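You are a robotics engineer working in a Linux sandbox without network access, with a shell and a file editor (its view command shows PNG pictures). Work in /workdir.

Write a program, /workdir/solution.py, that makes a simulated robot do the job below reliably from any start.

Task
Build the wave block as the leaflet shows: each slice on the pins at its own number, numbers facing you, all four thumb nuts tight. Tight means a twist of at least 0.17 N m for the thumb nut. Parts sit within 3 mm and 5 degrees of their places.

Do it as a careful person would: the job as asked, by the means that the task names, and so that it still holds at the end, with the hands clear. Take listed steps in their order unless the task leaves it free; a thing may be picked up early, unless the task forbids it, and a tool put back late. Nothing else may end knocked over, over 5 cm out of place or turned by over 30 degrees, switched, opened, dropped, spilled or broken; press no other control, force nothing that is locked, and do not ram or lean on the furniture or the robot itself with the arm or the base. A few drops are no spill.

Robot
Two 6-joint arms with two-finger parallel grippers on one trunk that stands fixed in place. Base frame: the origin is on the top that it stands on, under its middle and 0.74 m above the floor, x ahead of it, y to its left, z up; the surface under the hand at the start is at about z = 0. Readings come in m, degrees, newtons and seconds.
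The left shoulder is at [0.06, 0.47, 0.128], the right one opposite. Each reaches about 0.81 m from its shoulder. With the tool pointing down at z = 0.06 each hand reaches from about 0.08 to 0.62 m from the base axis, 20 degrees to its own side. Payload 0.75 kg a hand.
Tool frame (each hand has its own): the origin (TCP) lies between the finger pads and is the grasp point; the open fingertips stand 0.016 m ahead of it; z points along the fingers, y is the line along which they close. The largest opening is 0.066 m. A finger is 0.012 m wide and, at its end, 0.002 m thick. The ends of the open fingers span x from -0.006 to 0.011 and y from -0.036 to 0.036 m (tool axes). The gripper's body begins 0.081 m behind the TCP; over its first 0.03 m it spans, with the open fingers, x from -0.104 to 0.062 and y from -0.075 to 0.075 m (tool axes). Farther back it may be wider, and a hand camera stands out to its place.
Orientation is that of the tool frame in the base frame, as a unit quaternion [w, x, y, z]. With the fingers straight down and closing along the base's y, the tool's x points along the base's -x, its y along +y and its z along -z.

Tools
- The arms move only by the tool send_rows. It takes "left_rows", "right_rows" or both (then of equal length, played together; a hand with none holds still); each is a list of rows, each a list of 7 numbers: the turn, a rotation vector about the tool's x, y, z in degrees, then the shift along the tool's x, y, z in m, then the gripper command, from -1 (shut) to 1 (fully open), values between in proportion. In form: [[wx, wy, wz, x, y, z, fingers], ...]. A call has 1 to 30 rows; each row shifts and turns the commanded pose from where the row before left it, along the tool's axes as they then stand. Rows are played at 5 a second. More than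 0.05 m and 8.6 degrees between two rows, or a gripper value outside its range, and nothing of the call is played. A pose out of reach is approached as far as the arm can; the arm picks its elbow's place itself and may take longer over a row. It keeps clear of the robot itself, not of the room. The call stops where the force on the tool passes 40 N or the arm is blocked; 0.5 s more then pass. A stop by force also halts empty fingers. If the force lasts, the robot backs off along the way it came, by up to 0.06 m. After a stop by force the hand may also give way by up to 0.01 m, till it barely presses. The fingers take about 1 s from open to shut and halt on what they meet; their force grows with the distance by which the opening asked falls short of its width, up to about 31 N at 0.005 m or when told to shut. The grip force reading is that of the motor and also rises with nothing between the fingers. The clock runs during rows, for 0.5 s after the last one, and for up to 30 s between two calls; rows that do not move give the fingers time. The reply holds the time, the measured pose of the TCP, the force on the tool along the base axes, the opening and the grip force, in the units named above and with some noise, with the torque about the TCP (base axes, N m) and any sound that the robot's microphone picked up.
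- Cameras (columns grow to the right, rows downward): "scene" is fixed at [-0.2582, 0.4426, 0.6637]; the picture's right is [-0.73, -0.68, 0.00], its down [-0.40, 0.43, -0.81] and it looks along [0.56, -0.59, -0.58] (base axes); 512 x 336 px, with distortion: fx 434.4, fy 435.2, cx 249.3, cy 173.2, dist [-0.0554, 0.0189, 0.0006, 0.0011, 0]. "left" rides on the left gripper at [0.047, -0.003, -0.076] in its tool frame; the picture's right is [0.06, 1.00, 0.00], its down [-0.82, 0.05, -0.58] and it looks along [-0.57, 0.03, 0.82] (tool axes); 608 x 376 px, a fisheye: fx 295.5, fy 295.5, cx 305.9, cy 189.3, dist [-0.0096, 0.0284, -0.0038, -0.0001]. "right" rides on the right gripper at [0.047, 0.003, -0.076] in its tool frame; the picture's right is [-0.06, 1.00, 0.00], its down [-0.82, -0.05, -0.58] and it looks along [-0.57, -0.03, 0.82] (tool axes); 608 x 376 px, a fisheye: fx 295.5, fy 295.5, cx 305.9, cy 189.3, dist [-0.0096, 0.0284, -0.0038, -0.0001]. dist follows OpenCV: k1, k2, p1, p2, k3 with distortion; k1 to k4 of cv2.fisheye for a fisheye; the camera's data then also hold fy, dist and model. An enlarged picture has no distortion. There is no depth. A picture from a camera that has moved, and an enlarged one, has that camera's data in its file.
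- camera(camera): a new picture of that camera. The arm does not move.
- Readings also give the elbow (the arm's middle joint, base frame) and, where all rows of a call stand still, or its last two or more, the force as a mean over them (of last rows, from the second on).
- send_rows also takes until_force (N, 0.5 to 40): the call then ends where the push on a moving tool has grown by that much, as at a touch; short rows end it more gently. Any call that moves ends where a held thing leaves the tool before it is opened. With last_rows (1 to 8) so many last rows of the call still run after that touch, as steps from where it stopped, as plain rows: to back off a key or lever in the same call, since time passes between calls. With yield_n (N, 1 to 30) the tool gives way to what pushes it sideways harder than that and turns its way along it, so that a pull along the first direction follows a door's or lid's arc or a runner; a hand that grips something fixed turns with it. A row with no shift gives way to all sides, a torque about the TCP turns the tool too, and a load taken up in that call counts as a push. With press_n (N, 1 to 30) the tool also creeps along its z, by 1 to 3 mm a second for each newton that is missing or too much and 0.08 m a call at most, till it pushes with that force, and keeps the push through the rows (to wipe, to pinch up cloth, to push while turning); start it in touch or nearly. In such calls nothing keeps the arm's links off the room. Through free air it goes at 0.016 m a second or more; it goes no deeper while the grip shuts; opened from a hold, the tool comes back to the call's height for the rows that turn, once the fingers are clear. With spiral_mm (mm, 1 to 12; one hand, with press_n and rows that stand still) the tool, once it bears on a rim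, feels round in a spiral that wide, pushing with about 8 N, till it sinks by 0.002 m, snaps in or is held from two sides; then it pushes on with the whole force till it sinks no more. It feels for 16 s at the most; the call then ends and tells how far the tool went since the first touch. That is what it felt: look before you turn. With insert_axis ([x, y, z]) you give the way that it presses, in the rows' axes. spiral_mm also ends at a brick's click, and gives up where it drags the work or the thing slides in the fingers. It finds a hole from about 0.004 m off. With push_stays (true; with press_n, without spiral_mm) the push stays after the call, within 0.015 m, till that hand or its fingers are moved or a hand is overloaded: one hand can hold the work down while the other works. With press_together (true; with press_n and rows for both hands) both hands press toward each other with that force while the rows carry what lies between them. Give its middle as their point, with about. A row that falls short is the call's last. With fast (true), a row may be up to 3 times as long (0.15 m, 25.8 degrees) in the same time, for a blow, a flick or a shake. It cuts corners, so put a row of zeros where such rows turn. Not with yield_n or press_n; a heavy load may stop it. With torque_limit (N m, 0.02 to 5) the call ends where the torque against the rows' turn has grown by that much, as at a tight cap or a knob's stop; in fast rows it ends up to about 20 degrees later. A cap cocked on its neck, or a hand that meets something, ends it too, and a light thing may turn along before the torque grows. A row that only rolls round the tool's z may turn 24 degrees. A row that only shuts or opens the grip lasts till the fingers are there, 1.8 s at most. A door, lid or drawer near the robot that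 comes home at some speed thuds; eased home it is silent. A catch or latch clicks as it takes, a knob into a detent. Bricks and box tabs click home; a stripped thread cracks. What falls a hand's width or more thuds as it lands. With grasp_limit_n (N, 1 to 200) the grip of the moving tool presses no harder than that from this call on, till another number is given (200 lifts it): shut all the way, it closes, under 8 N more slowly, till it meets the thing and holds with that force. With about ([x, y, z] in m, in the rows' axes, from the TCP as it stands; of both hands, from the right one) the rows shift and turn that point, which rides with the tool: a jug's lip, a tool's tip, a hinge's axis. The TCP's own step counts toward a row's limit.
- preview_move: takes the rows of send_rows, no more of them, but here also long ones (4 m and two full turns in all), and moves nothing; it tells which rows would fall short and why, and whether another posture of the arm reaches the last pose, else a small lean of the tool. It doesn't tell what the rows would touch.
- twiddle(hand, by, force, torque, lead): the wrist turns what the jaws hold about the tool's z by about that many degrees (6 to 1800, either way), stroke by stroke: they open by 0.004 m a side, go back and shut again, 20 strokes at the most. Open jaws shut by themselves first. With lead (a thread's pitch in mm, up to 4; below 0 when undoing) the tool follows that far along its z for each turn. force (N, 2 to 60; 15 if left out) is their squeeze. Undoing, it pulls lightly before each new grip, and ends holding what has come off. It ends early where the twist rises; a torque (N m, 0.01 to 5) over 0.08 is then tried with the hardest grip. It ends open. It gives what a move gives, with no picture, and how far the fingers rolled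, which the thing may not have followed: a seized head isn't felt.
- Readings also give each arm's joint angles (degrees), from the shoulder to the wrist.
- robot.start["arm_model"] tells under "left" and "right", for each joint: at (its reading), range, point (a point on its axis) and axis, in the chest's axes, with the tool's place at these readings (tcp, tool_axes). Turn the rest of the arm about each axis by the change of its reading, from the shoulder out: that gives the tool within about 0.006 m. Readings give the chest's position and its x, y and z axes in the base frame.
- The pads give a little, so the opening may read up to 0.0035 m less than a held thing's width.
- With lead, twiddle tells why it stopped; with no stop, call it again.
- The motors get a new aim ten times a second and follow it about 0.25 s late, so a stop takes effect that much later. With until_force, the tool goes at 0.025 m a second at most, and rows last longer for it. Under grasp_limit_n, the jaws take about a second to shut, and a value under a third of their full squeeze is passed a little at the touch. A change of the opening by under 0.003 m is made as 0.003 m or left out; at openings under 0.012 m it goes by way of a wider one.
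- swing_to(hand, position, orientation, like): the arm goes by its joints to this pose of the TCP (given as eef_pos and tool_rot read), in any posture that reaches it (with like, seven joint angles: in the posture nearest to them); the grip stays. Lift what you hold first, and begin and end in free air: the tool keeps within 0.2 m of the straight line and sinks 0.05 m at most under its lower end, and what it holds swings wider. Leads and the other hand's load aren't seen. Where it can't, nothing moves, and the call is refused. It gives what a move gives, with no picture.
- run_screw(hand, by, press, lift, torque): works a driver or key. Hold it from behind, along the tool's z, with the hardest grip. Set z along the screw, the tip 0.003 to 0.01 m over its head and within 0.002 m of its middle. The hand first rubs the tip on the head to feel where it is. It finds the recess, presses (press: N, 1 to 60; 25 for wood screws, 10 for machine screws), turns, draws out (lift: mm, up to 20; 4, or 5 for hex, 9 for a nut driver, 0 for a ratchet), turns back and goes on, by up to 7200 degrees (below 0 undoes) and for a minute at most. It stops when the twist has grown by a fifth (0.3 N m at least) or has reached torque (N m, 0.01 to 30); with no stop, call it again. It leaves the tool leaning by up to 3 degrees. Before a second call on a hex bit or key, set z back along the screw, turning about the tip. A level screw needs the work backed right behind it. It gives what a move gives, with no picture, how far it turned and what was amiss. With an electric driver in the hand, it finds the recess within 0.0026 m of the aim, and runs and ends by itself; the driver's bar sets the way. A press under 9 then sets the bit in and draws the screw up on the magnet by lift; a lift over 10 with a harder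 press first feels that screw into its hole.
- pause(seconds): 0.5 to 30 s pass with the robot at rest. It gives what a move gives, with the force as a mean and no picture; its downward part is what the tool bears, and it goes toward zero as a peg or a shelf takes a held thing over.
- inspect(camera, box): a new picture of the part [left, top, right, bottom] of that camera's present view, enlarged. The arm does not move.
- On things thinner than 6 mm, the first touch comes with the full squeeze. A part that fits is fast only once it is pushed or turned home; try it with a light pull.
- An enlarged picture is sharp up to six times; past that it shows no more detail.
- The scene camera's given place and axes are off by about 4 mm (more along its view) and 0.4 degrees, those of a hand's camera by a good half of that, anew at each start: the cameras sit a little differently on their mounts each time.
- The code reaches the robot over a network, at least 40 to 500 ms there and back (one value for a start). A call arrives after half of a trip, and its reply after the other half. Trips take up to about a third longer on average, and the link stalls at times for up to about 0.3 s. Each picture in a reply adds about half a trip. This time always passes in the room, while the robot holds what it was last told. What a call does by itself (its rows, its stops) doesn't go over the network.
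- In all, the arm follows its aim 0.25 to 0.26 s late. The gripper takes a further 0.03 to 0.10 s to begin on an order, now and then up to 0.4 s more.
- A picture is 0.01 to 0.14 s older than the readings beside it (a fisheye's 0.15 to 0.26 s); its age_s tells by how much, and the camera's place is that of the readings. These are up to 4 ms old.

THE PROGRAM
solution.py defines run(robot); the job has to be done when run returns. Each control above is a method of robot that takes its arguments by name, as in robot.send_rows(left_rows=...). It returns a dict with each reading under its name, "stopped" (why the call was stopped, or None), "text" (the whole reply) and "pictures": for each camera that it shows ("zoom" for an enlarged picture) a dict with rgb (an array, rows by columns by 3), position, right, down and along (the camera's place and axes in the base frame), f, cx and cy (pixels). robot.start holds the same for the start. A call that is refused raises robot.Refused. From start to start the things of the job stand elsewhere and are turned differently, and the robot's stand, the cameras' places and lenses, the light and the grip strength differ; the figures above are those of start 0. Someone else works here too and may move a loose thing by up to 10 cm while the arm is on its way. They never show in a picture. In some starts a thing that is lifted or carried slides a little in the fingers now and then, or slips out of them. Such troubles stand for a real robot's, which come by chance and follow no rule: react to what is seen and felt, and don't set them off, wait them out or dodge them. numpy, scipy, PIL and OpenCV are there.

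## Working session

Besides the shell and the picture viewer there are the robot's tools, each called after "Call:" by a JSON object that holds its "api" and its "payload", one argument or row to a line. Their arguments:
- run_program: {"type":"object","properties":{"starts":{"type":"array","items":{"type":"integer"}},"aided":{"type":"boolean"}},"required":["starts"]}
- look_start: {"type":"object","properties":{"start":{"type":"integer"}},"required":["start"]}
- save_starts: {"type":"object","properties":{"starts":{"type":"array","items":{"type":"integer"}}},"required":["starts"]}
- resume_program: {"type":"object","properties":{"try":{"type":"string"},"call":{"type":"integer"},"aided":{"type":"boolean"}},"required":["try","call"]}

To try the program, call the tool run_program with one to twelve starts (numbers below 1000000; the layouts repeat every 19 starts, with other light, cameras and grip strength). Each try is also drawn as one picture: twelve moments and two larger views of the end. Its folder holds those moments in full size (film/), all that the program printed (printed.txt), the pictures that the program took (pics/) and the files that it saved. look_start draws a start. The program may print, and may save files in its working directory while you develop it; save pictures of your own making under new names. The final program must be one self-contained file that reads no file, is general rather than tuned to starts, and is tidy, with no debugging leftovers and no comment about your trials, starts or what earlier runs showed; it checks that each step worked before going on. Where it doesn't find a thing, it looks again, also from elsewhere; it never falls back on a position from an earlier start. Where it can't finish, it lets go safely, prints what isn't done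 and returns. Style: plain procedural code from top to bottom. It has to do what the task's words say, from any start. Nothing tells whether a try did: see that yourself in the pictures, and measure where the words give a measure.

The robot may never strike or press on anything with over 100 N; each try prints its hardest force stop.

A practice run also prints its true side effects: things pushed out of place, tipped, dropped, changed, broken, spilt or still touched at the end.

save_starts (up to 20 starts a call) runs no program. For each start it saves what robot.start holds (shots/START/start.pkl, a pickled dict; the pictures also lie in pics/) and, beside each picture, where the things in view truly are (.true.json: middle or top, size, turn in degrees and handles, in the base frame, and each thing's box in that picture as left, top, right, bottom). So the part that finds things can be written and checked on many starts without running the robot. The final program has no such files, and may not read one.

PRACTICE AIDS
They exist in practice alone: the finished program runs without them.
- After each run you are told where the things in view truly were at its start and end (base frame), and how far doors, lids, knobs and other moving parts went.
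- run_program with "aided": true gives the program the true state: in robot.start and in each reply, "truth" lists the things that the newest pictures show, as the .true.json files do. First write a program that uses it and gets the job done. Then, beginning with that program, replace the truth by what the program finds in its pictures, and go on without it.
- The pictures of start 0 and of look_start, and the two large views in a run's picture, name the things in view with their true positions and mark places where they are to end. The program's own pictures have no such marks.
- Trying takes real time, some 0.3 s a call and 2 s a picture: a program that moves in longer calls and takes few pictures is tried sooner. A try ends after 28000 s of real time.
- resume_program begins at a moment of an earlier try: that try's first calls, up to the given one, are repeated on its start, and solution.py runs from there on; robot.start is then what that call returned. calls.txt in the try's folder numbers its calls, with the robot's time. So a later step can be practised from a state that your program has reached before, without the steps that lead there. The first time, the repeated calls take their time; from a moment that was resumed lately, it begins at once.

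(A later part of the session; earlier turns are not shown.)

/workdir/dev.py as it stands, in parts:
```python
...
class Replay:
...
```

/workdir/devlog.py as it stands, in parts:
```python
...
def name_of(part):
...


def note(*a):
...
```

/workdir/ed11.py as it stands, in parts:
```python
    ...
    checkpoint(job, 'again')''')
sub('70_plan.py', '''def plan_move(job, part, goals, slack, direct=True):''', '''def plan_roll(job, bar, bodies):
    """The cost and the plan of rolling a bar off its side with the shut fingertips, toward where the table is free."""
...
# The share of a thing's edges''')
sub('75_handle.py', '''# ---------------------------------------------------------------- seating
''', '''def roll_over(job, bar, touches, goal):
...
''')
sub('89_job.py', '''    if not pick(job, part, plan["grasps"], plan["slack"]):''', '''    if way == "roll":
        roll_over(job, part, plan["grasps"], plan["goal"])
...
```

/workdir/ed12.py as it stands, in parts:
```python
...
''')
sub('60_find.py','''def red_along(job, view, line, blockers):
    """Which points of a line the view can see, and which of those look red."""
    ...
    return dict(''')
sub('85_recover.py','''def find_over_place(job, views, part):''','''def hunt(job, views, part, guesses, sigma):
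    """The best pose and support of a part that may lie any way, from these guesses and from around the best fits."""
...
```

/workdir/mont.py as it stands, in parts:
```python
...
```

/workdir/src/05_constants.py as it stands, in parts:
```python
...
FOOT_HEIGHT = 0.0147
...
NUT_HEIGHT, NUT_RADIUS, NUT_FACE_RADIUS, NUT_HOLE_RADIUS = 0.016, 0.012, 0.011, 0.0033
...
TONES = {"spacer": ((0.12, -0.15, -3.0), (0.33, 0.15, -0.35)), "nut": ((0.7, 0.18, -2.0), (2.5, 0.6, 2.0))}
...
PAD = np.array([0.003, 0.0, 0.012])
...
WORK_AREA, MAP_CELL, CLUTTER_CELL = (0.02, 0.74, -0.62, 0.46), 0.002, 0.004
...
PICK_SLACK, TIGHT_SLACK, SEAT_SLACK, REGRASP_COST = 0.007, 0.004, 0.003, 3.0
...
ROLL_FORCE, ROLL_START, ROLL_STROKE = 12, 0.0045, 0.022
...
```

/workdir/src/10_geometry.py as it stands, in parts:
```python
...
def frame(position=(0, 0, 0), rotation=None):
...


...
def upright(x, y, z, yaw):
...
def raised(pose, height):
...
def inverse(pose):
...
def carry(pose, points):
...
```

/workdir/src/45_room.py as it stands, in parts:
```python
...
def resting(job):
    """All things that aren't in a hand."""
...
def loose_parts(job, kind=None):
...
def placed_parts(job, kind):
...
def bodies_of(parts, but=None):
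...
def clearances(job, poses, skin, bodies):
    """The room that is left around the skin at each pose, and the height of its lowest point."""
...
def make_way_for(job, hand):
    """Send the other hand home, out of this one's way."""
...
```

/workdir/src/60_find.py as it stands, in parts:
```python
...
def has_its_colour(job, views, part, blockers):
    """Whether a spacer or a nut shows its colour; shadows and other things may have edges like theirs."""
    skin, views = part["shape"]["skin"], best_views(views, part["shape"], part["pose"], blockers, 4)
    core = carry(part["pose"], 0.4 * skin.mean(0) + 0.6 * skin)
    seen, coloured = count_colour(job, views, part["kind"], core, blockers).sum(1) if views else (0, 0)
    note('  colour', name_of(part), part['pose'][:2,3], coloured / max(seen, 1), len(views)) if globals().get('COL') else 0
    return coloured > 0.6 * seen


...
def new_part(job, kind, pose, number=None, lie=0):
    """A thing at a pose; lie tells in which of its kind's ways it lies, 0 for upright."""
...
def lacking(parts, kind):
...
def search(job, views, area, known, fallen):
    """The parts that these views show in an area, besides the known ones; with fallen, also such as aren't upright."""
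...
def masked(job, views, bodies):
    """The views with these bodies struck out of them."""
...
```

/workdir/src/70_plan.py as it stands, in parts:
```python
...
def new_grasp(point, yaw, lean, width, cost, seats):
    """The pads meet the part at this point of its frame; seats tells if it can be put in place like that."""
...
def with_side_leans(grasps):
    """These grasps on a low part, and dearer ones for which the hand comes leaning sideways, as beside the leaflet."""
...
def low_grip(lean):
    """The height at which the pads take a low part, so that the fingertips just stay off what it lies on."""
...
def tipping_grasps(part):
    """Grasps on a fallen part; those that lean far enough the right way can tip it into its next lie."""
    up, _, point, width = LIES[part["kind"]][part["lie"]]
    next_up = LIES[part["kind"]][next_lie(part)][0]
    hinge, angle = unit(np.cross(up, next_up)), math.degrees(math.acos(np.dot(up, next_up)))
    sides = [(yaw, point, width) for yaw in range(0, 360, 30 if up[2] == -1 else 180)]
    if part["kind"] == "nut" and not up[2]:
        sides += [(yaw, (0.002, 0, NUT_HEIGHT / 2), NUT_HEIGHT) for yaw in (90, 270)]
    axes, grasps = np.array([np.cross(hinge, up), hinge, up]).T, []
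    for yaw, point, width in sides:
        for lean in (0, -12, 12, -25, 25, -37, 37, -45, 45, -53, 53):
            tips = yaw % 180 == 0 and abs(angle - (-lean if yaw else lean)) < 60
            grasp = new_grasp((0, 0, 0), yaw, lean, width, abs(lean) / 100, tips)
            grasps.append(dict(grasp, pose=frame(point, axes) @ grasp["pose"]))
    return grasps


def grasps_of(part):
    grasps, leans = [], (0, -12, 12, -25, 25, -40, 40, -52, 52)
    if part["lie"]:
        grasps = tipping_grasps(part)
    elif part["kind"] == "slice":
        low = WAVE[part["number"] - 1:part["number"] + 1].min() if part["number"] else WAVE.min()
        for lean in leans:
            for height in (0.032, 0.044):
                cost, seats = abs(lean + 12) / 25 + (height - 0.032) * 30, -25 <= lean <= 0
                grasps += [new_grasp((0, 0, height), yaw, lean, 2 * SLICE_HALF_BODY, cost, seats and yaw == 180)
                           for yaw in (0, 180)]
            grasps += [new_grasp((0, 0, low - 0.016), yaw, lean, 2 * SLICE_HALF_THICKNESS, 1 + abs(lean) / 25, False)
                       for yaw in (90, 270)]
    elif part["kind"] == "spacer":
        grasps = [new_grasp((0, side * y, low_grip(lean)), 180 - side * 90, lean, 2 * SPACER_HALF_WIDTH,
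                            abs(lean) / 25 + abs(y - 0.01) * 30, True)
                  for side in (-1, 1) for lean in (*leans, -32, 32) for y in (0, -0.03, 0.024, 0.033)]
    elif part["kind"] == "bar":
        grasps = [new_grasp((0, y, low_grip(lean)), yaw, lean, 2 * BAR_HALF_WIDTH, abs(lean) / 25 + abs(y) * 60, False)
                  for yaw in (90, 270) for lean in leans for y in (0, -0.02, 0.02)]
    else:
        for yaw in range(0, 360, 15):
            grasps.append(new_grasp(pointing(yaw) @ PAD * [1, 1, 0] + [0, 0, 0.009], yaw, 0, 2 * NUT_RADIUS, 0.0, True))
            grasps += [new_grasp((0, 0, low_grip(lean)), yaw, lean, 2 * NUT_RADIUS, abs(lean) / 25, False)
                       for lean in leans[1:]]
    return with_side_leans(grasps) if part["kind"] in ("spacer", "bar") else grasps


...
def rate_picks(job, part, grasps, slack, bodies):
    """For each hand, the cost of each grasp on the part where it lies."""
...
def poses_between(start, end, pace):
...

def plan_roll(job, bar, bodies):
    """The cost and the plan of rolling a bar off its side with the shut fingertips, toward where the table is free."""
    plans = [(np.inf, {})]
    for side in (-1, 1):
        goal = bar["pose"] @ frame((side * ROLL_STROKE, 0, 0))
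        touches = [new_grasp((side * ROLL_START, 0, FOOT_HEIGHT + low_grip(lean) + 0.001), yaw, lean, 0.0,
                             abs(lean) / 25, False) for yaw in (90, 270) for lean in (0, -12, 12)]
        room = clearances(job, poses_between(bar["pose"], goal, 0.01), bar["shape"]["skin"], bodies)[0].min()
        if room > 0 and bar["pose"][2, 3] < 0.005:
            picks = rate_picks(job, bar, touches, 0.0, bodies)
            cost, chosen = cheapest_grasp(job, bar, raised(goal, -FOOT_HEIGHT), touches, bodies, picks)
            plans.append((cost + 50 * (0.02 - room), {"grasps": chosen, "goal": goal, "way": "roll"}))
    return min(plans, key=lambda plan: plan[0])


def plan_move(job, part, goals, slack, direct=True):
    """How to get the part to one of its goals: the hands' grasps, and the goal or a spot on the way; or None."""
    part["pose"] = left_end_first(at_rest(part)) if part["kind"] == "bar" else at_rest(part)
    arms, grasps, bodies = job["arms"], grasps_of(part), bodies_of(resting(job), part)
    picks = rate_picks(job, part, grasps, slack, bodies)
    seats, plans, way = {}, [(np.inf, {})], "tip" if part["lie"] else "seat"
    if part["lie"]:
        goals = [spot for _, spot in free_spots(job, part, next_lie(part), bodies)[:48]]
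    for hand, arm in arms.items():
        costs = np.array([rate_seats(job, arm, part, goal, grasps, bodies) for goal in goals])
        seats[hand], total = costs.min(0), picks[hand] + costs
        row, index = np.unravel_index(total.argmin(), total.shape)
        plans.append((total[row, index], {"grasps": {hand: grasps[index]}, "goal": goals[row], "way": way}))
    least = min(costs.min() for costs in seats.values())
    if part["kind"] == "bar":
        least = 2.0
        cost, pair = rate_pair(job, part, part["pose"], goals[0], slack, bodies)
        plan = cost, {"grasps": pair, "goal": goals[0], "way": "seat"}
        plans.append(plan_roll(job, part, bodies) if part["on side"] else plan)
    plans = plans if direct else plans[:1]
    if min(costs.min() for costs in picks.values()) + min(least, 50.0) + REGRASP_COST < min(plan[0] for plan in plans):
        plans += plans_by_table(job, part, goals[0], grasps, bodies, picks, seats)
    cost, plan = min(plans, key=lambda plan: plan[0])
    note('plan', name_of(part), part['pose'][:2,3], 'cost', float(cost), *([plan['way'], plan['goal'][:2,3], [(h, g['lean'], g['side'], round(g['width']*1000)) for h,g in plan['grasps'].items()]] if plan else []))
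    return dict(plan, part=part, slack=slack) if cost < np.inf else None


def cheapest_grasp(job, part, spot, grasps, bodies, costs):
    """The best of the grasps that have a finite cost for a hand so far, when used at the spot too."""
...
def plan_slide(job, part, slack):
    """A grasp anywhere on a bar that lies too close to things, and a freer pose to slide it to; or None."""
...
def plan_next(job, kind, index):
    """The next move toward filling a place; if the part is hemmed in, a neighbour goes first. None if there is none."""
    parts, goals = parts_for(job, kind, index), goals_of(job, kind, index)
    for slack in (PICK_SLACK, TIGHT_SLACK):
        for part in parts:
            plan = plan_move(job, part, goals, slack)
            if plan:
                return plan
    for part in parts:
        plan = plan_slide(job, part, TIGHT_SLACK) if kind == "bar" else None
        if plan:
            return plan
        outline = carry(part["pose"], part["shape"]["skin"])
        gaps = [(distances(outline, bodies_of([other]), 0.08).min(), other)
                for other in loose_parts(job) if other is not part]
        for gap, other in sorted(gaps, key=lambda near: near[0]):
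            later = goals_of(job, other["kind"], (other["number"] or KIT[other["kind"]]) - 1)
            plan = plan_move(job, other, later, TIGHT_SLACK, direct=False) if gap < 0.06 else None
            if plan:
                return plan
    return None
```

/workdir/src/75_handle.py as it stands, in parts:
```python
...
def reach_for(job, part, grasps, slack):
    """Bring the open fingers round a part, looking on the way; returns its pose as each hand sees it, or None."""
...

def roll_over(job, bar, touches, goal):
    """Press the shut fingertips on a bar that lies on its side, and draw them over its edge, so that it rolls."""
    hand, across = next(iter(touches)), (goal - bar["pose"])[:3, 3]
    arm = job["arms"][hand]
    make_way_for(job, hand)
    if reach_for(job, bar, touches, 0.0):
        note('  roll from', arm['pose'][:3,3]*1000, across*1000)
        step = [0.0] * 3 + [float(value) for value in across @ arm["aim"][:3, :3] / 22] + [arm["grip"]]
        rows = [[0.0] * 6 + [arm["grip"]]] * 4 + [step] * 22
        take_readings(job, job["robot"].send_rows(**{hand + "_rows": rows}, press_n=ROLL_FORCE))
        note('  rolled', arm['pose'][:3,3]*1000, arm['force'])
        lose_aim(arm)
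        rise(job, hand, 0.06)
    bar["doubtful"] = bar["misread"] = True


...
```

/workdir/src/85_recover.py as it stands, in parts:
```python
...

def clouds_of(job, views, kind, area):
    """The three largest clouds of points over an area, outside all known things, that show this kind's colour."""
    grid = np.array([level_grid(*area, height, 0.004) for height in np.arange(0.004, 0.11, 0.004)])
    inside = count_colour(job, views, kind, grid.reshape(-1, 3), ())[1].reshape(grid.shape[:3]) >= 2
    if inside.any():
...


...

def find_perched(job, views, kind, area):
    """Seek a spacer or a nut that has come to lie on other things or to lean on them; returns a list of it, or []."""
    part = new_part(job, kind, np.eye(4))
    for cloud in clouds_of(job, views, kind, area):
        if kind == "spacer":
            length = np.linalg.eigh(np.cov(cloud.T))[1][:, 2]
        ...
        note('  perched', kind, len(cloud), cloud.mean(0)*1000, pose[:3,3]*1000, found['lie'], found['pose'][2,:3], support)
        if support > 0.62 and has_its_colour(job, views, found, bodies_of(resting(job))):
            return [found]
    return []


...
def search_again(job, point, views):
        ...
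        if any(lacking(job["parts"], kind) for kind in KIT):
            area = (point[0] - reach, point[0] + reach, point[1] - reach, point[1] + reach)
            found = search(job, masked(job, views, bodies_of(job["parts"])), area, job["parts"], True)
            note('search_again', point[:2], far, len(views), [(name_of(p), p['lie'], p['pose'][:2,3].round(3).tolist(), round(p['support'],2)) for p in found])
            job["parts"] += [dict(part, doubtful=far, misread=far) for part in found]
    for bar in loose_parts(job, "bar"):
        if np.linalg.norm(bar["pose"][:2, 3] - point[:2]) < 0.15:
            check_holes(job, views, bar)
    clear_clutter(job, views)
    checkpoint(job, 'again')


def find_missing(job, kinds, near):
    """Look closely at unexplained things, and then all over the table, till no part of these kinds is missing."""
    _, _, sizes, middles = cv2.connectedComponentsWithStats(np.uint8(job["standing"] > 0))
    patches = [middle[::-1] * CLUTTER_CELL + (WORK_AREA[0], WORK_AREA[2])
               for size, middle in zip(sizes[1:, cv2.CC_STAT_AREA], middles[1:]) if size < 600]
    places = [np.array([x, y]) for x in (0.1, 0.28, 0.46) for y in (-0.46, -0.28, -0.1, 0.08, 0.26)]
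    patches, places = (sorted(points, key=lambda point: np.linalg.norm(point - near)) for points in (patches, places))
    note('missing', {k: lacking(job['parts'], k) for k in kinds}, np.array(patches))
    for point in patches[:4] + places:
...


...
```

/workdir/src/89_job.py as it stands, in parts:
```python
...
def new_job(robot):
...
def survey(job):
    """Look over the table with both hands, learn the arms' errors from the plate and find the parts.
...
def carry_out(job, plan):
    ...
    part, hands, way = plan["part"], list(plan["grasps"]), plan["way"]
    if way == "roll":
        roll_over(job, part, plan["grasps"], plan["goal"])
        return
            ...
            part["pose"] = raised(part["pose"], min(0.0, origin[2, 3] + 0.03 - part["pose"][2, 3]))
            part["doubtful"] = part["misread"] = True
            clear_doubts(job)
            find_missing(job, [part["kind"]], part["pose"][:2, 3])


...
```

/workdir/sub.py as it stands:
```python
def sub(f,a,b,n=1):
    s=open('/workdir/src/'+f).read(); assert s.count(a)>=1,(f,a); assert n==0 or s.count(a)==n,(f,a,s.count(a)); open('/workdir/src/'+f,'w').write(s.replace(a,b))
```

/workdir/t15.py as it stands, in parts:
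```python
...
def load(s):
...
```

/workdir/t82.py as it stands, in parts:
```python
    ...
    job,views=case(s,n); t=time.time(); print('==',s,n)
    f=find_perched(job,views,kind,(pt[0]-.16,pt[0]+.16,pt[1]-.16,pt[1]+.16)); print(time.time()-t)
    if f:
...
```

View /workdir/v.png

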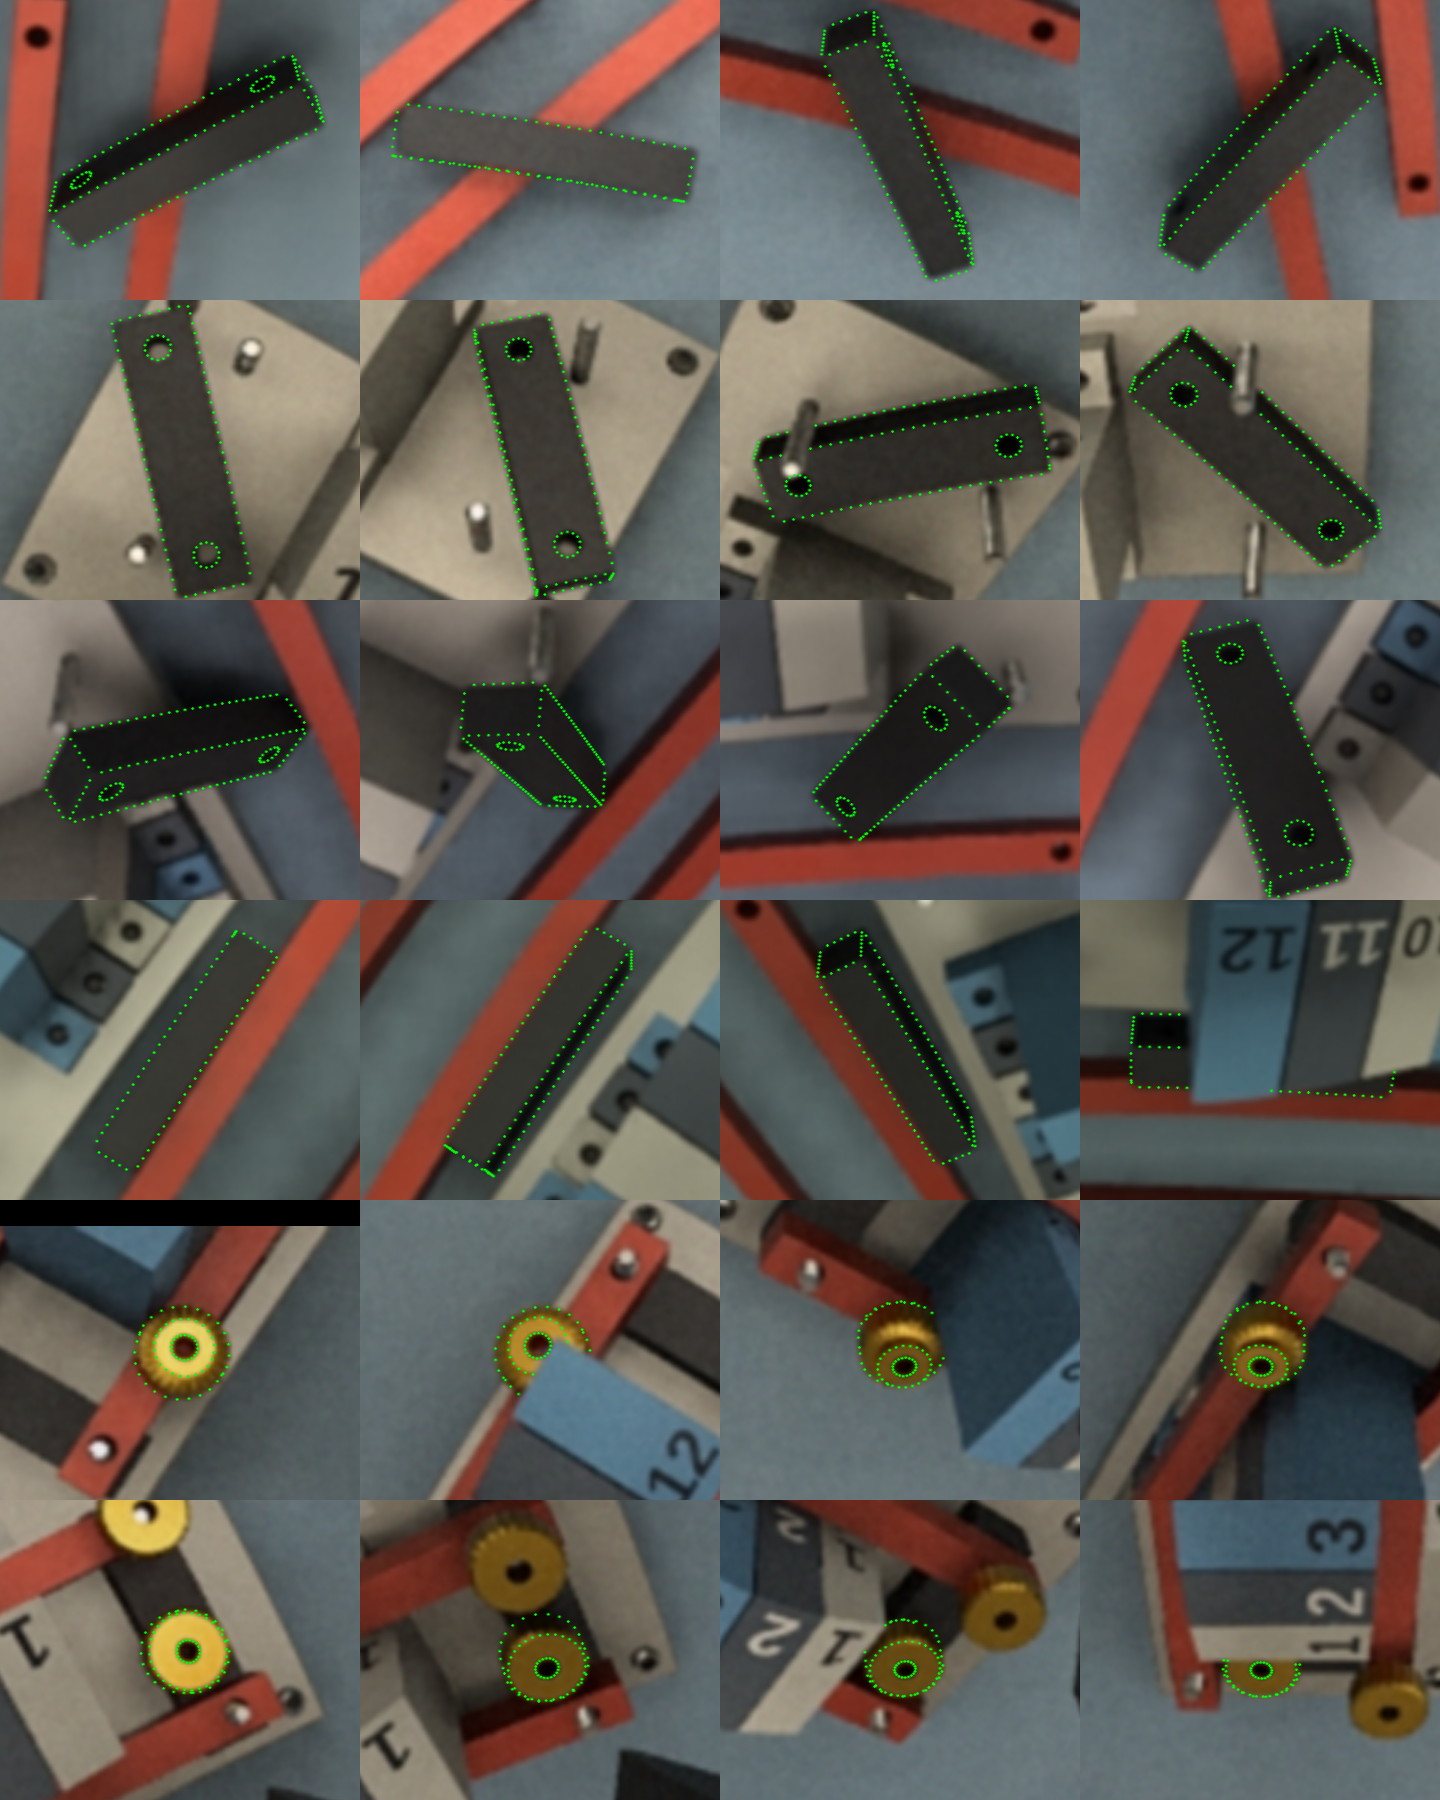

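```bash
cd /workdir; grep -l "plan a spacer.*cost inf" runs/0[234]*/notes.txt runs/05[0-3]*/notes.txt 2>/dev/null | wc -l; ls runs/0[34]*/notes.txt | wc -l; grep -H -A2 "plan a spacer.*cost inf" runs/03[5-9]*/notes.txt runs/04*/notes.txt runs/05[0-3]*/notes.txt | cut -c1-170 | head -20
cat > ed13.py <<'E'
from sub import sub
sub('70_plan.py','''def plan_roll(job, bar, bodies):
    """The cost and the plan of rolling a bar off its side with the shut fingertips, toward where the table is free."""
    plans = [(np.inf, {})]
    for side in (-1, 1):
        goal = bar["pose"] @ frame((side * ROLL_STROKE, 0, 0))
        touches = [new_grasp((side * ROLL_START, 0, FOOT_HEIGHT + low_grip(lean) + 0.001), yaw, lean, 0.0,
                             abs(lean) / 25, False) for yaw in (90, 270) for lean in (0, -12, 12)]
        room = clearances(job, poses_between(bar["pose"], goal, 0.01), bar["shape"]["skin"], bodies)[0].min()
        if room > 0 and bar["pose"][2, 3] < 0.005:
            picks = rate_picks(job, bar, touches, 0.0, bodies)
            cost, chosen = cheapest_grasp(job, bar, raised(goal, -FOOT_HEIGHT), touches, bodies, picks)
            plans.append((cost + 50 * (0.02 - room), {"grasps": chosen, "goal": goal, "way": "roll"}))
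    return min(plans, key=lambda plan: plan[0])
''','''def plan_draw(job, part, bodies):
    """The cost and the plan of drawing a bar or a spacer by its top toward where the table is free.

    The shut fingertips press near the leading edge of one that lies on its side, so that it rolls.
    """
    pose, plans = part["pose"], [(np.inf, {})]
    middle, start = carry(pose, (0, 0, FOOT_HEIGHT / 2)), ROLL_START if part["on side"] or part["lie"] else -ROLL_START
    height = carry(pose, part["shape"]["skin"])[:, 2].max()
    top = upright(*middle[:2], height, math.degrees(math.atan2(-pose[0, 1], pose[1, 1])))
    for side in (-1, 1):
        goal = frame(side * ROLL_STROKE * top[:3, 0]) @ pose
        touches = [new_grasp((side * start, 0, low_grip(lean) + 0.001), yaw, lean, 0.0, abs(lean) / 25, False)
                   for yaw in (90, 270) for lean in (0, -12, 12)]
        touches = [dict(touch, pose=inverse(pose) @ top @ touch["pose"]) for touch in touches]
        room = clearances(job, poses_between(pose, goal, 0.01), part["shape"]["skin"], bodies)[0].min()
        if room > 0 and middle[2] < 0.0135:
            picks = rate_picks(job, part, touches, 0.0, bodies)
            cost, chosen = cheapest_grasp(job, part, raised(goal, -FOOT_HEIGHT), touches, bodies, picks)
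            plans.append((cost + 50 * (0.02 - room), {"part": part, "grasps": chosen, "goal": goal, "way": "draw"}))
    return min(plans, key=lambda plan: plan[0])
''')
sub('70_plan.py','plan_roll(job, part, bodies) if','plan_draw(job, part, bodies) if')
sub('70_plan.py','''        plan = plan_slide(job, part, TIGHT_SLACK) if kind == "bar" else None
        if plan:
            return plan
''','''        plan = plan_slide(job, part, TIGHT_SLACK) if kind == "bar" else None
        if kind == "spacer":
            plan = plan_draw(job, part, bodies_of(resting(job), part))[1]
            note('draw', plan and [(plan['goal']-part['pose'])[:2,3], [(h, g['lean']) for h,g in plan['grasps'].items()]])
        if plan:
            return plan
''')
sub('70_plan.py','''    return with_side_leans(grasps) if part["kind"] in ("spacer", "bar") else grasps
''','''    low = part["kind"] in ("spacer", "bar") or part["kind"] == "nut" and part["pose"][2, 3] > 0.02
    return with_side_leans(grasps) if low else grasps
''')
sub('70_plan.py','''        sides += [(yaw, (0.002, 0, NUT_HEIGHT / 2), NUT_HEIGHT) for yaw in (90, 270)]
''','''        sides += [(yaw, (0.002, 0, NUT_HEIGHT / 2), NUT_HEIGHT) for yaw in (90, 270)]
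''')
sub('75_handle.py','''def roll_over(job, bar, touches, goal):
    """Press the shut fingertips on a bar that lies on its side, and draw them over its edge, so that it rolls."""
    hand, across = next(iter(touches)), (goal - bar["pose"])[:3, 3]
    arm = job["arms"][hand]
    make_way_for(job, hand)
    if reach_for(job, bar, touches, 0.0):''','''def draw_aside(job, part, touches, goal):
    """Press the shut fingertips on a part's top and draw them sideways, so that it slides along or rolls over."""
    hand, across = next(iter(touches)), (goal - part["pose"])[:3, 3]
    arm = job["arms"][hand]
    make_way_for(job, hand)
    if reach_for(job, part, touches, 0.0):''')
sub('75_handle.py','''    bar["doubtful"] = bar["misread"] = True
''','''    part["doubtful"] = part["misread"] = True
''')
sub('89_job.py','''    if way == "roll":
        roll_over(job, part''','''    if way == "draw":
        draw_aside(job, part''')
sub('85_recover.py','''def find_perched(job, views, kind, area):
    """Seek a spacer or a nut that has come to lie on other things or to lean on them; returns a list of it, or []."""
    part = new_part(job, kind, np.eye(4))
    for cloud in clouds_of(job, views, kind, area):
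''','''def find_perched(job, views, kind, point):
    """Seek a spacer or a nut that has come to lie on other things near a point, or to lean on them."""
    part = new_part(job, kind, np.eye(4))
    for cloud in clouds_of(job, views, kind, area_around(point, 0.16)):
''')
sub('85_recover.py','''        if support > 0.62 and has_its_colour(job, views, found, bodies_of(resting(job))):
            return [found]
    return []
''','''        if support > 0.55 and has_its_colour(job, views, found, bodies_of(resting(job))):
            unsure = support < 0.7 and np.linalg.norm(pose[:2, 3] - point[:2]) > 0.03
            job["parts"].append(dict(found, doubtful=unsure, misread=unsure))
            return
''')
sub('85_recover.py','''def clouds_of(job''','''def area_around(point, reach):
    """The square (x0, x1, y0, y1) around a point, as far as it lies on the work's top."""
    lowest, highest = np.repeat(WORK_AREA[::2], 2), np.repeat(WORK_AREA[1::2], 2)
    return np.clip(np.repeat(np.clip(point[:2], WORK_AREA[::2], WORK_AREA[1::2]), 2) + [-reach, reach] * 2, lowest, highest)


def clouds_of(job''')
sub('85_recover.py','''            area = (point[0] - reach, point[0] + reach, point[1] - reach, point[1] + reach)
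            found = search(job, masked(job, views, bodies_of(job["parts"])), area, job["parts"], True)
''','''            others = job["parts"]
            found = search(job, masked(job, views, bodies_of(others)), area_around(point, reach), others, True)
''')
sub('85_recover.py','''            job["parts"] += [dict(part, doubtful=far, misread=far) for part in found]
''','''            job["parts"] += [dict(part, doubtful=far, misread=far) for part in found]
        for kind in TONES:
            if lacking(job["parts"], kind) and len(views) > 1 and not far:
                find_perched(job, views, kind, point)
''')
sub('85_recover.py','''def find_missing(job, kinds, near):
    """Look closely at unexplained things, and then all over the table, till no part of these kinds is missing."""
    _, _, sizes, middles = cv2.connectedComponentsWithStats(np.uint8(job["standing"] > 0))
    patches = [middle[::-1] * CLUTTER_CELL + (WORK_AREA[0], WORK_AREA[2])
               for size, middle in zip(sizes[1:, cv2.CC_STAT_AREA], middles[1:]) if size < 600]
''','''def find_missing(job, kinds, near):
    """Look closely at unexplained things, and then all over the table, till no part of these kinds is missing."""
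    _, _, sizes, middles = cv2.connectedComponentsWithStats(np.uint8(job["standing"] > 0))
    patches = [middle[::-1] * CLUTTER_CELL + (WORK_AREA[0], WORK_AREA[2])
               for size, middle in zip(sizes[1:, cv2.CC_STAT_AREA], middles[1:]) if size < 600]
    # Nothing is known of what stands beyond the map, so the hands keep away from its far sides.
    patches = [patch for patch in patches if np.all(patch < np.array(WORK_AREA[1::2]) - (0.09, 0.12))]
''')
E
python3 ed13.py; sed -i 's/f=find_perched(job,views,kind,(pt\[0\]-.16,pt\[0\]+.16,pt\[1\]-.16,pt\[1\]+.16))/n0=len(job["parts"]); find_perched(job,views,kind,np.array(pt)); f=job["parts"][n0:]/; s/job\[.parts.\]+=f; //' t82.py; python3 t82.py 2>&1 | grep -v perched | cut -c1-200
```

```text
1
62
== 240 397
10.544099807739258
[0] plan a spacer [ 0.41 -0.07] cost 5.62 table [0.14 0.01] [('right', 0, 0, 15)]
plan time 3.38150954246521
== 241 376
10.52885627746582
[0] plan a spacer [0.27 0.01] cost 18.90 seat [0.27 0.  ] [('left', 25, 12, 22)]
plan time 2.752047300338745
== 249 394
10.7923264503479
[0] plan a spacer [ 0.33 -0.02] cost 24.92 table [ 0.16 -0.06] [('right', -12, 12, 22)]
plan time 1.7075273990631104
== 242 434
14.805601835250854
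[0] plan a spacer [ 0.33 -0.23] cost inf
[0] plan a spacer [ 0.33 -0.23] cost inf
[0] draw {}
[0] plan a bar [ 0.35 -0.15] cost 8.81 table [ 0.16 -0.04] [('right', 0, 0, 14)]
plan time 6.656817674636841
== 247 453
6.491801500320435
[0] plan a spacer [ 0.16 -0.34] cost inf
[0] plan a spacer [ 0.16 -0.34] cost inf
[0] draw {}
[0] plan a nut [ 0.13 -0.34] cost inf
plan time 1.3595657348632812
== 243 606
11.616638660430908
[0] plan a nut [ 0.31 -0.26] cost 8.22 table [0.14 0.06] [('right', 0, 0, 24)]
plan time 4.094292402267456
== 243 819
11.617331266403198
[0] plan a nut [0.35 0.31] cost inf
[0] plan a nut [ 0.29 -0.  ] cost 7.66 seat [0.31 0.  ] [('left', 0, -12, 24)]
plan time 0.9399278163909912
```

```bash
cd /workdir; python3 - <<'E'
from sub import sub
sub('70_plan.py','''    sides = [(yaw, point, width) for yaw in range(0, 360, 30 if up[2] == -1 else 180)]
    if part["kind"] == "nut" and not up[2]:
        sides += [(yaw, (0.002, 0, NUT_HEIGHT / 2), NUT_HEIGHT) for yaw in (90, 270)]
    axes, grasps = np.array([np.cross(hinge, up), hinge, up]).T, []
    for yaw, point, width in sides:
        for lean in (0, -12, 12, -25, 25, -37, 37, -45, 45, -53, 53):
            tips = yaw % 180 == 0 and abs(angle - (-lean if yaw else lean)) < 60
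            grasp = new_grasp((0, 0, 0), yaw, lean, width, abs(lean) / 100, tips)
            grasps.append(dict(grasp, pose=frame(point, axes) @ grasp["pose"]))
''','''    sides = [(yaw, point, width, 0) for yaw in range(0, 360, 30 if up[2] == -1 else 180)]
    if part["kind"] == "nut" and not up[2]:
        sides += [(yaw, (0.002, 0, NUT_HEIGHT / 2), NUT_HEIGHT, 0) for yaw in (90, 270)]
    if part["kind"] == "spacer" and up[0]:
        sides += [(yaw, (x, y, FOOT_HEIGHT / 2), width, 1 + 400 * x + 30 * abs(y))
                  for yaw in (0, 180) for x in (0.001, 0.0105) for y in (-0.032, 0, 0.032)]
    axes, grasps = np.array([np.cross(hinge, up), hinge, up]).T, []
    for yaw, point, width, cost in sides:
        for lean in (0, -12, 12, -25, 25, -37, 37, -45, 45, -53, 53):
            tips = yaw % 180 == 0 and not cost and abs(angle - (-lean if yaw else lean)) < 60
            grasp = new_grasp((0, 0, 0), yaw, lean, width, cost + abs(lean) / 100, tips)
            grasps.append(dict(grasp, pose=frame(point, axes) @ grasp["pose"]))
''')
E
cat > t83.py <<'E'
exec(open('t80.py').read().split("if __name__")[0])
for f,kind in (('v/job_242_434.pkl','spacer'),('v/job_247_453.pkl','spacer'),('v/job_240_397.pkl','spacer'),('runs/055_start249/job_again_614.pkl','spacer'),('runs/055_start249/job_again_690.pkl','spacer'),('runs/055_start240/job_again_711.pkl','spacer')):
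    job=pickle.load(open(f,'rb')); print('==',f); t=time.time(); p=plan_next(job,kind,len(placed_parts(job,kind))); print(time.time()-t)
    if p: print([carry(g['pose'],PAD)*1000 for g in p['grasps'].values()])
    if '247' in f:
        print([(name_of(q),q['pose'][:3,3],q['pose'][:3,1]) for q in loose_parts(job) if q['pose'][1,3]<-0.2])
E
python3 t83.py
```

```text
== v/job_242_434.pkl
[0] plan a spacer [ 0.33 -0.23] cost inf
[0] plan a spacer [ 0.33 -0.23] cost inf
[0] draw {}
[0] plan a bar [ 0.35 -0.15] cost 8.81 table [ 0.16 -0.04] [('right', 0, 0, 14)]
6.48867130279541
[array([0., 0., 8.])]
== v/job_247_453.pkl
[0] plan a spacer [ 0.16 -0.34] cost 19.64 table [0.12 0.09] [('right', 12, 0, 15)]
1.760500431060791
[array([10.5 ,  0.  ,  7.35])]
[('a nut', array([ 0.18, -0.46, -0.  ]), array([-0.,  1., -0.])), ('a nut', array([ 0.13, -0.34,  0.  ]), array([-0.,  1.,  0.])), ('a spacer', array([ 0.16, -0.34,  0.01]), array([0.07, 1.  , 0.03]))]
== v/job_240_397.pkl
[0] plan a spacer [ 0.41 -0.07] cost 5.62 table [0.14 0.01] [('right', 0, 0, 15)]
2.643873929977417
[array([ 1.  , 22.  ,  7.35])]
== runs/055_start249/job_again_614.pkl
[0] plan a spacer [ 0.34 -0.03] cost inf
[0] plan a spacer [ 0.34 -0.03] cost inf
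[0] draw {}
[0] plan a bar [ 0.37 -0.13] cost 9.43 table [0.18 0.02] [('right', -12, 0, 14)]
4.822500705718994
[array([0.  , 0.  , 9.12])]
== runs/055_start249/job_again_690.pkl
[0] plan a spacer [ 0.34 -0.03] cost inf
[0] plan a spacer [ 0.34 -0.03] cost inf
[0] draw [array([ 0.02, -0.  ]), [('left', 12)]]
0.6573293209075928
[array([-4.5 ,  0.  , 24.82])]
== runs/055_start240/job_again_711.pkl
[0] plan a spacer [0.34 0.06] cost inf
[0] plan a spacer [0.34 0.06] cost inf
[0] draw {}
[0] plan a bar [0.38 0.01] cost 9.94 table [ 0.42 -0.02] [('right', -12, 0, 14)]
3.732882261276245
[array([0.  , 0.  , 9.12])]
```

```bash
cd /workdir; cat > t84.py <<'E'
exec(open('dev.py').read())
COL=True
for d in sys.argv[1:]:
    R=Replay(d); print('==',d)
    try:
        job=new_job(R); survey(job)
    except End as e: print('END',e)
E
ls -d runs/055_* runs/053_* | xargs -n 12 -P 2 sh -c 'OMP_NUM_THREADS=1 python3 t84.py "$@" > v/sv_$$.txt 2>&1' _ ; cat v/sv_*.txt | grep -E "==|found|END|Error|colour" | awk '/colour/{ if ($(NF-1)<0.9) print; next} {print}' | cut -c1-140
```

```text
== runs/053_start228
[56] found {'slice': 12, 'spacer': 2, 'bar': 2, 'nut': 4} [8, 9]
== runs/053_start229
[112] found {'slice': 12, 'spacer': 2, 'bar': 2, 'nut': 4} [9, 9]
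== runs/053_start230
[168] found {'slice': 12, 'spacer': 2, 'bar': 2, 'nut': 4} [9, 9]
== runs/053_start231
[224]   colour a nut [ 0.33 -0.37] 0.61 4
[224]   colour a nut [0.04 0.15] 0.83 4
[224]   colour a nut [0.04 0.15] 0.79 4
[224] found {'slice': 12, 'spacer': 2, 'bar': 2, 'nut': 4} [7, 8]
== runs/053_start232
[280] found {'slice': 12, 'spacer': 2, 'bar': 2, 'nut': 4} [9, 9]
== runs/053_start233
[336]   colour a nut [0.15 0.  ] 0.73 4
[336] found {'slice': 12, 'spacer': 2, 'bar': 2, 'nut': 4} [9, 9]
== runs/053_start234
[392] found {'slice': 12, 'spacer': 2, 'bar': 2, 'nut': 4} [9, 9]
== runs/053_start235
[448]   colour a nut [ 0.18 -0.32] 0.87 4
[448] found {'slice': 12, 'spacer': 2, 'bar': 2, 'nut': 4} [8, 9]
== runs/053_start236
[504] found {'slice': 12, 'spacer': 2, 'bar': 2, 'nut': 4} [9, 9]
== runs/053_start237
[560] found {'slice': 12, 'spacer': 2, 'bar': 2, 'nut': 4} [9, 9]
== runs/053_start238
[616] found {'slice': 12, 'spacer': 2, 'bar': 2, 'nut': 4} [9, 9]
== runs/053_start239
[672] found {'slice': 11, 'spacer': 2, 'bar': 2, 'nut': 4} [7, 9]
== runs/055_start240
[56] found {'slice': 12, 'spacer': 2, 'bar': 2, 'nut': 4} [9, 9]
== runs/055_start241
[112] found {'slice': 12, 'spacer': 2, 'bar': 2, 'nut': 4} [9, 9]
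== runs/055_start242
[168] found {'slice': 12, 'spacer': 2, 'bar': 2, 'nut': 4} [9, 9]
== runs/055_start243
[224] found {'slice': 12, 'spacer': 2, 'bar': 2, 'nut': 4} [9, 9]
== runs/055_start244
[280] found {'slice': 12, 'spacer': 2, 'bar': 2, 'nut': 4} [9, 9]
== runs/055_start245
[336] found {'slice': 12, 'spacer': 2, 'bar': 2, 'nut': 4} [9, 9]
== runs/055_start246
[392] found {'slice': 12, 'spacer': 2, 'bar': 2, 'nut': 4} [9, 9]
== runs/055_start247
[448] found {'slice': 12, 'spacer': 2, 'bar': 2, 'nut': 4} [6, 9]
== runs/055_start248
[504] found {'slice': 12, 'spacer': 2, 'bar': 2, 'nut': 4} [9, 9]
== runs/055_start249
[560] found {'slice': 12, 'spacer': 2, 'bar': 2, 'nut': 4} [9, 9]
== runs/055_start250
[616] found {'slice': 11, 'spacer': 2, 'bar': 2, 'nut': 4} [9, 9]
== runs/055_start251
[672] found {'slice': 12, 'spacer': 2, 'bar': 2, 'nut': 4} [9, 9]
```

```bash
cd /workdir; python3 - <<'E'
from sub import sub
sub('85_recover.py','''    lowest, highest = np.repeat(WORK_AREA[::2], 2), np.repeat(WORK_AREA[1::2], 2)
    return np.clip(np.repeat(np.clip(point[:2], WORK_AREA[::2], WORK_AREA[1::2]), 2) + [-reach, reach] * 2, lowest, highest)
''','''    x0, x1, y0, y1 = WORK_AREA
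    x, y = np.clip(point[:2], (x0, y0), (x1, y1))
    return max(x - reach, x0), min(x + reach, x1), max(y - reach, y0), min(y + reach, y1)
''')
sub('60_find.py','''    note('  colour', name_of(part), part['pose'][:2,3], coloured / max(seen, 1), len(views)) if globals().get('COL') else 0
    return coloured > 0.6 * seen''','''    return coloured > 0.5 * seen''')
sub('85_recover.py','''            others = job["parts"]
            found = search(job, masked(job, views, bodies_of(others)), area_around(point, reach), others, True)
''','''            known = job["parts"]
            found = search(job, masked(job, views, bodies_of(known)), area_around(point, reach), known, True)
''')
E
python3 build.py final; python3 unused.py; python3 t82.py 2>&1 | grep -c plan; python3 build.py x21.py; python3 -c "import ast;ast.parse(open('solution.py').read())"
```

```text
2677 lines
unused fn run
lines 2677 >120: 0 max 120
once:  hand out of reach; once:  if undone else ; once: _eef_pos; once: _finger_gap; once: _tool_rot; once: _torque; once: _wrist_force; once: a nut not tight; once: a nut perhaps not all the way down; once: along; once: arm_model; once: chest axes; once: chest position; once: down; once: ij; once: point; once: rgb; once: stable; once: table; once: text; once: xy; 15
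2815 lines
```

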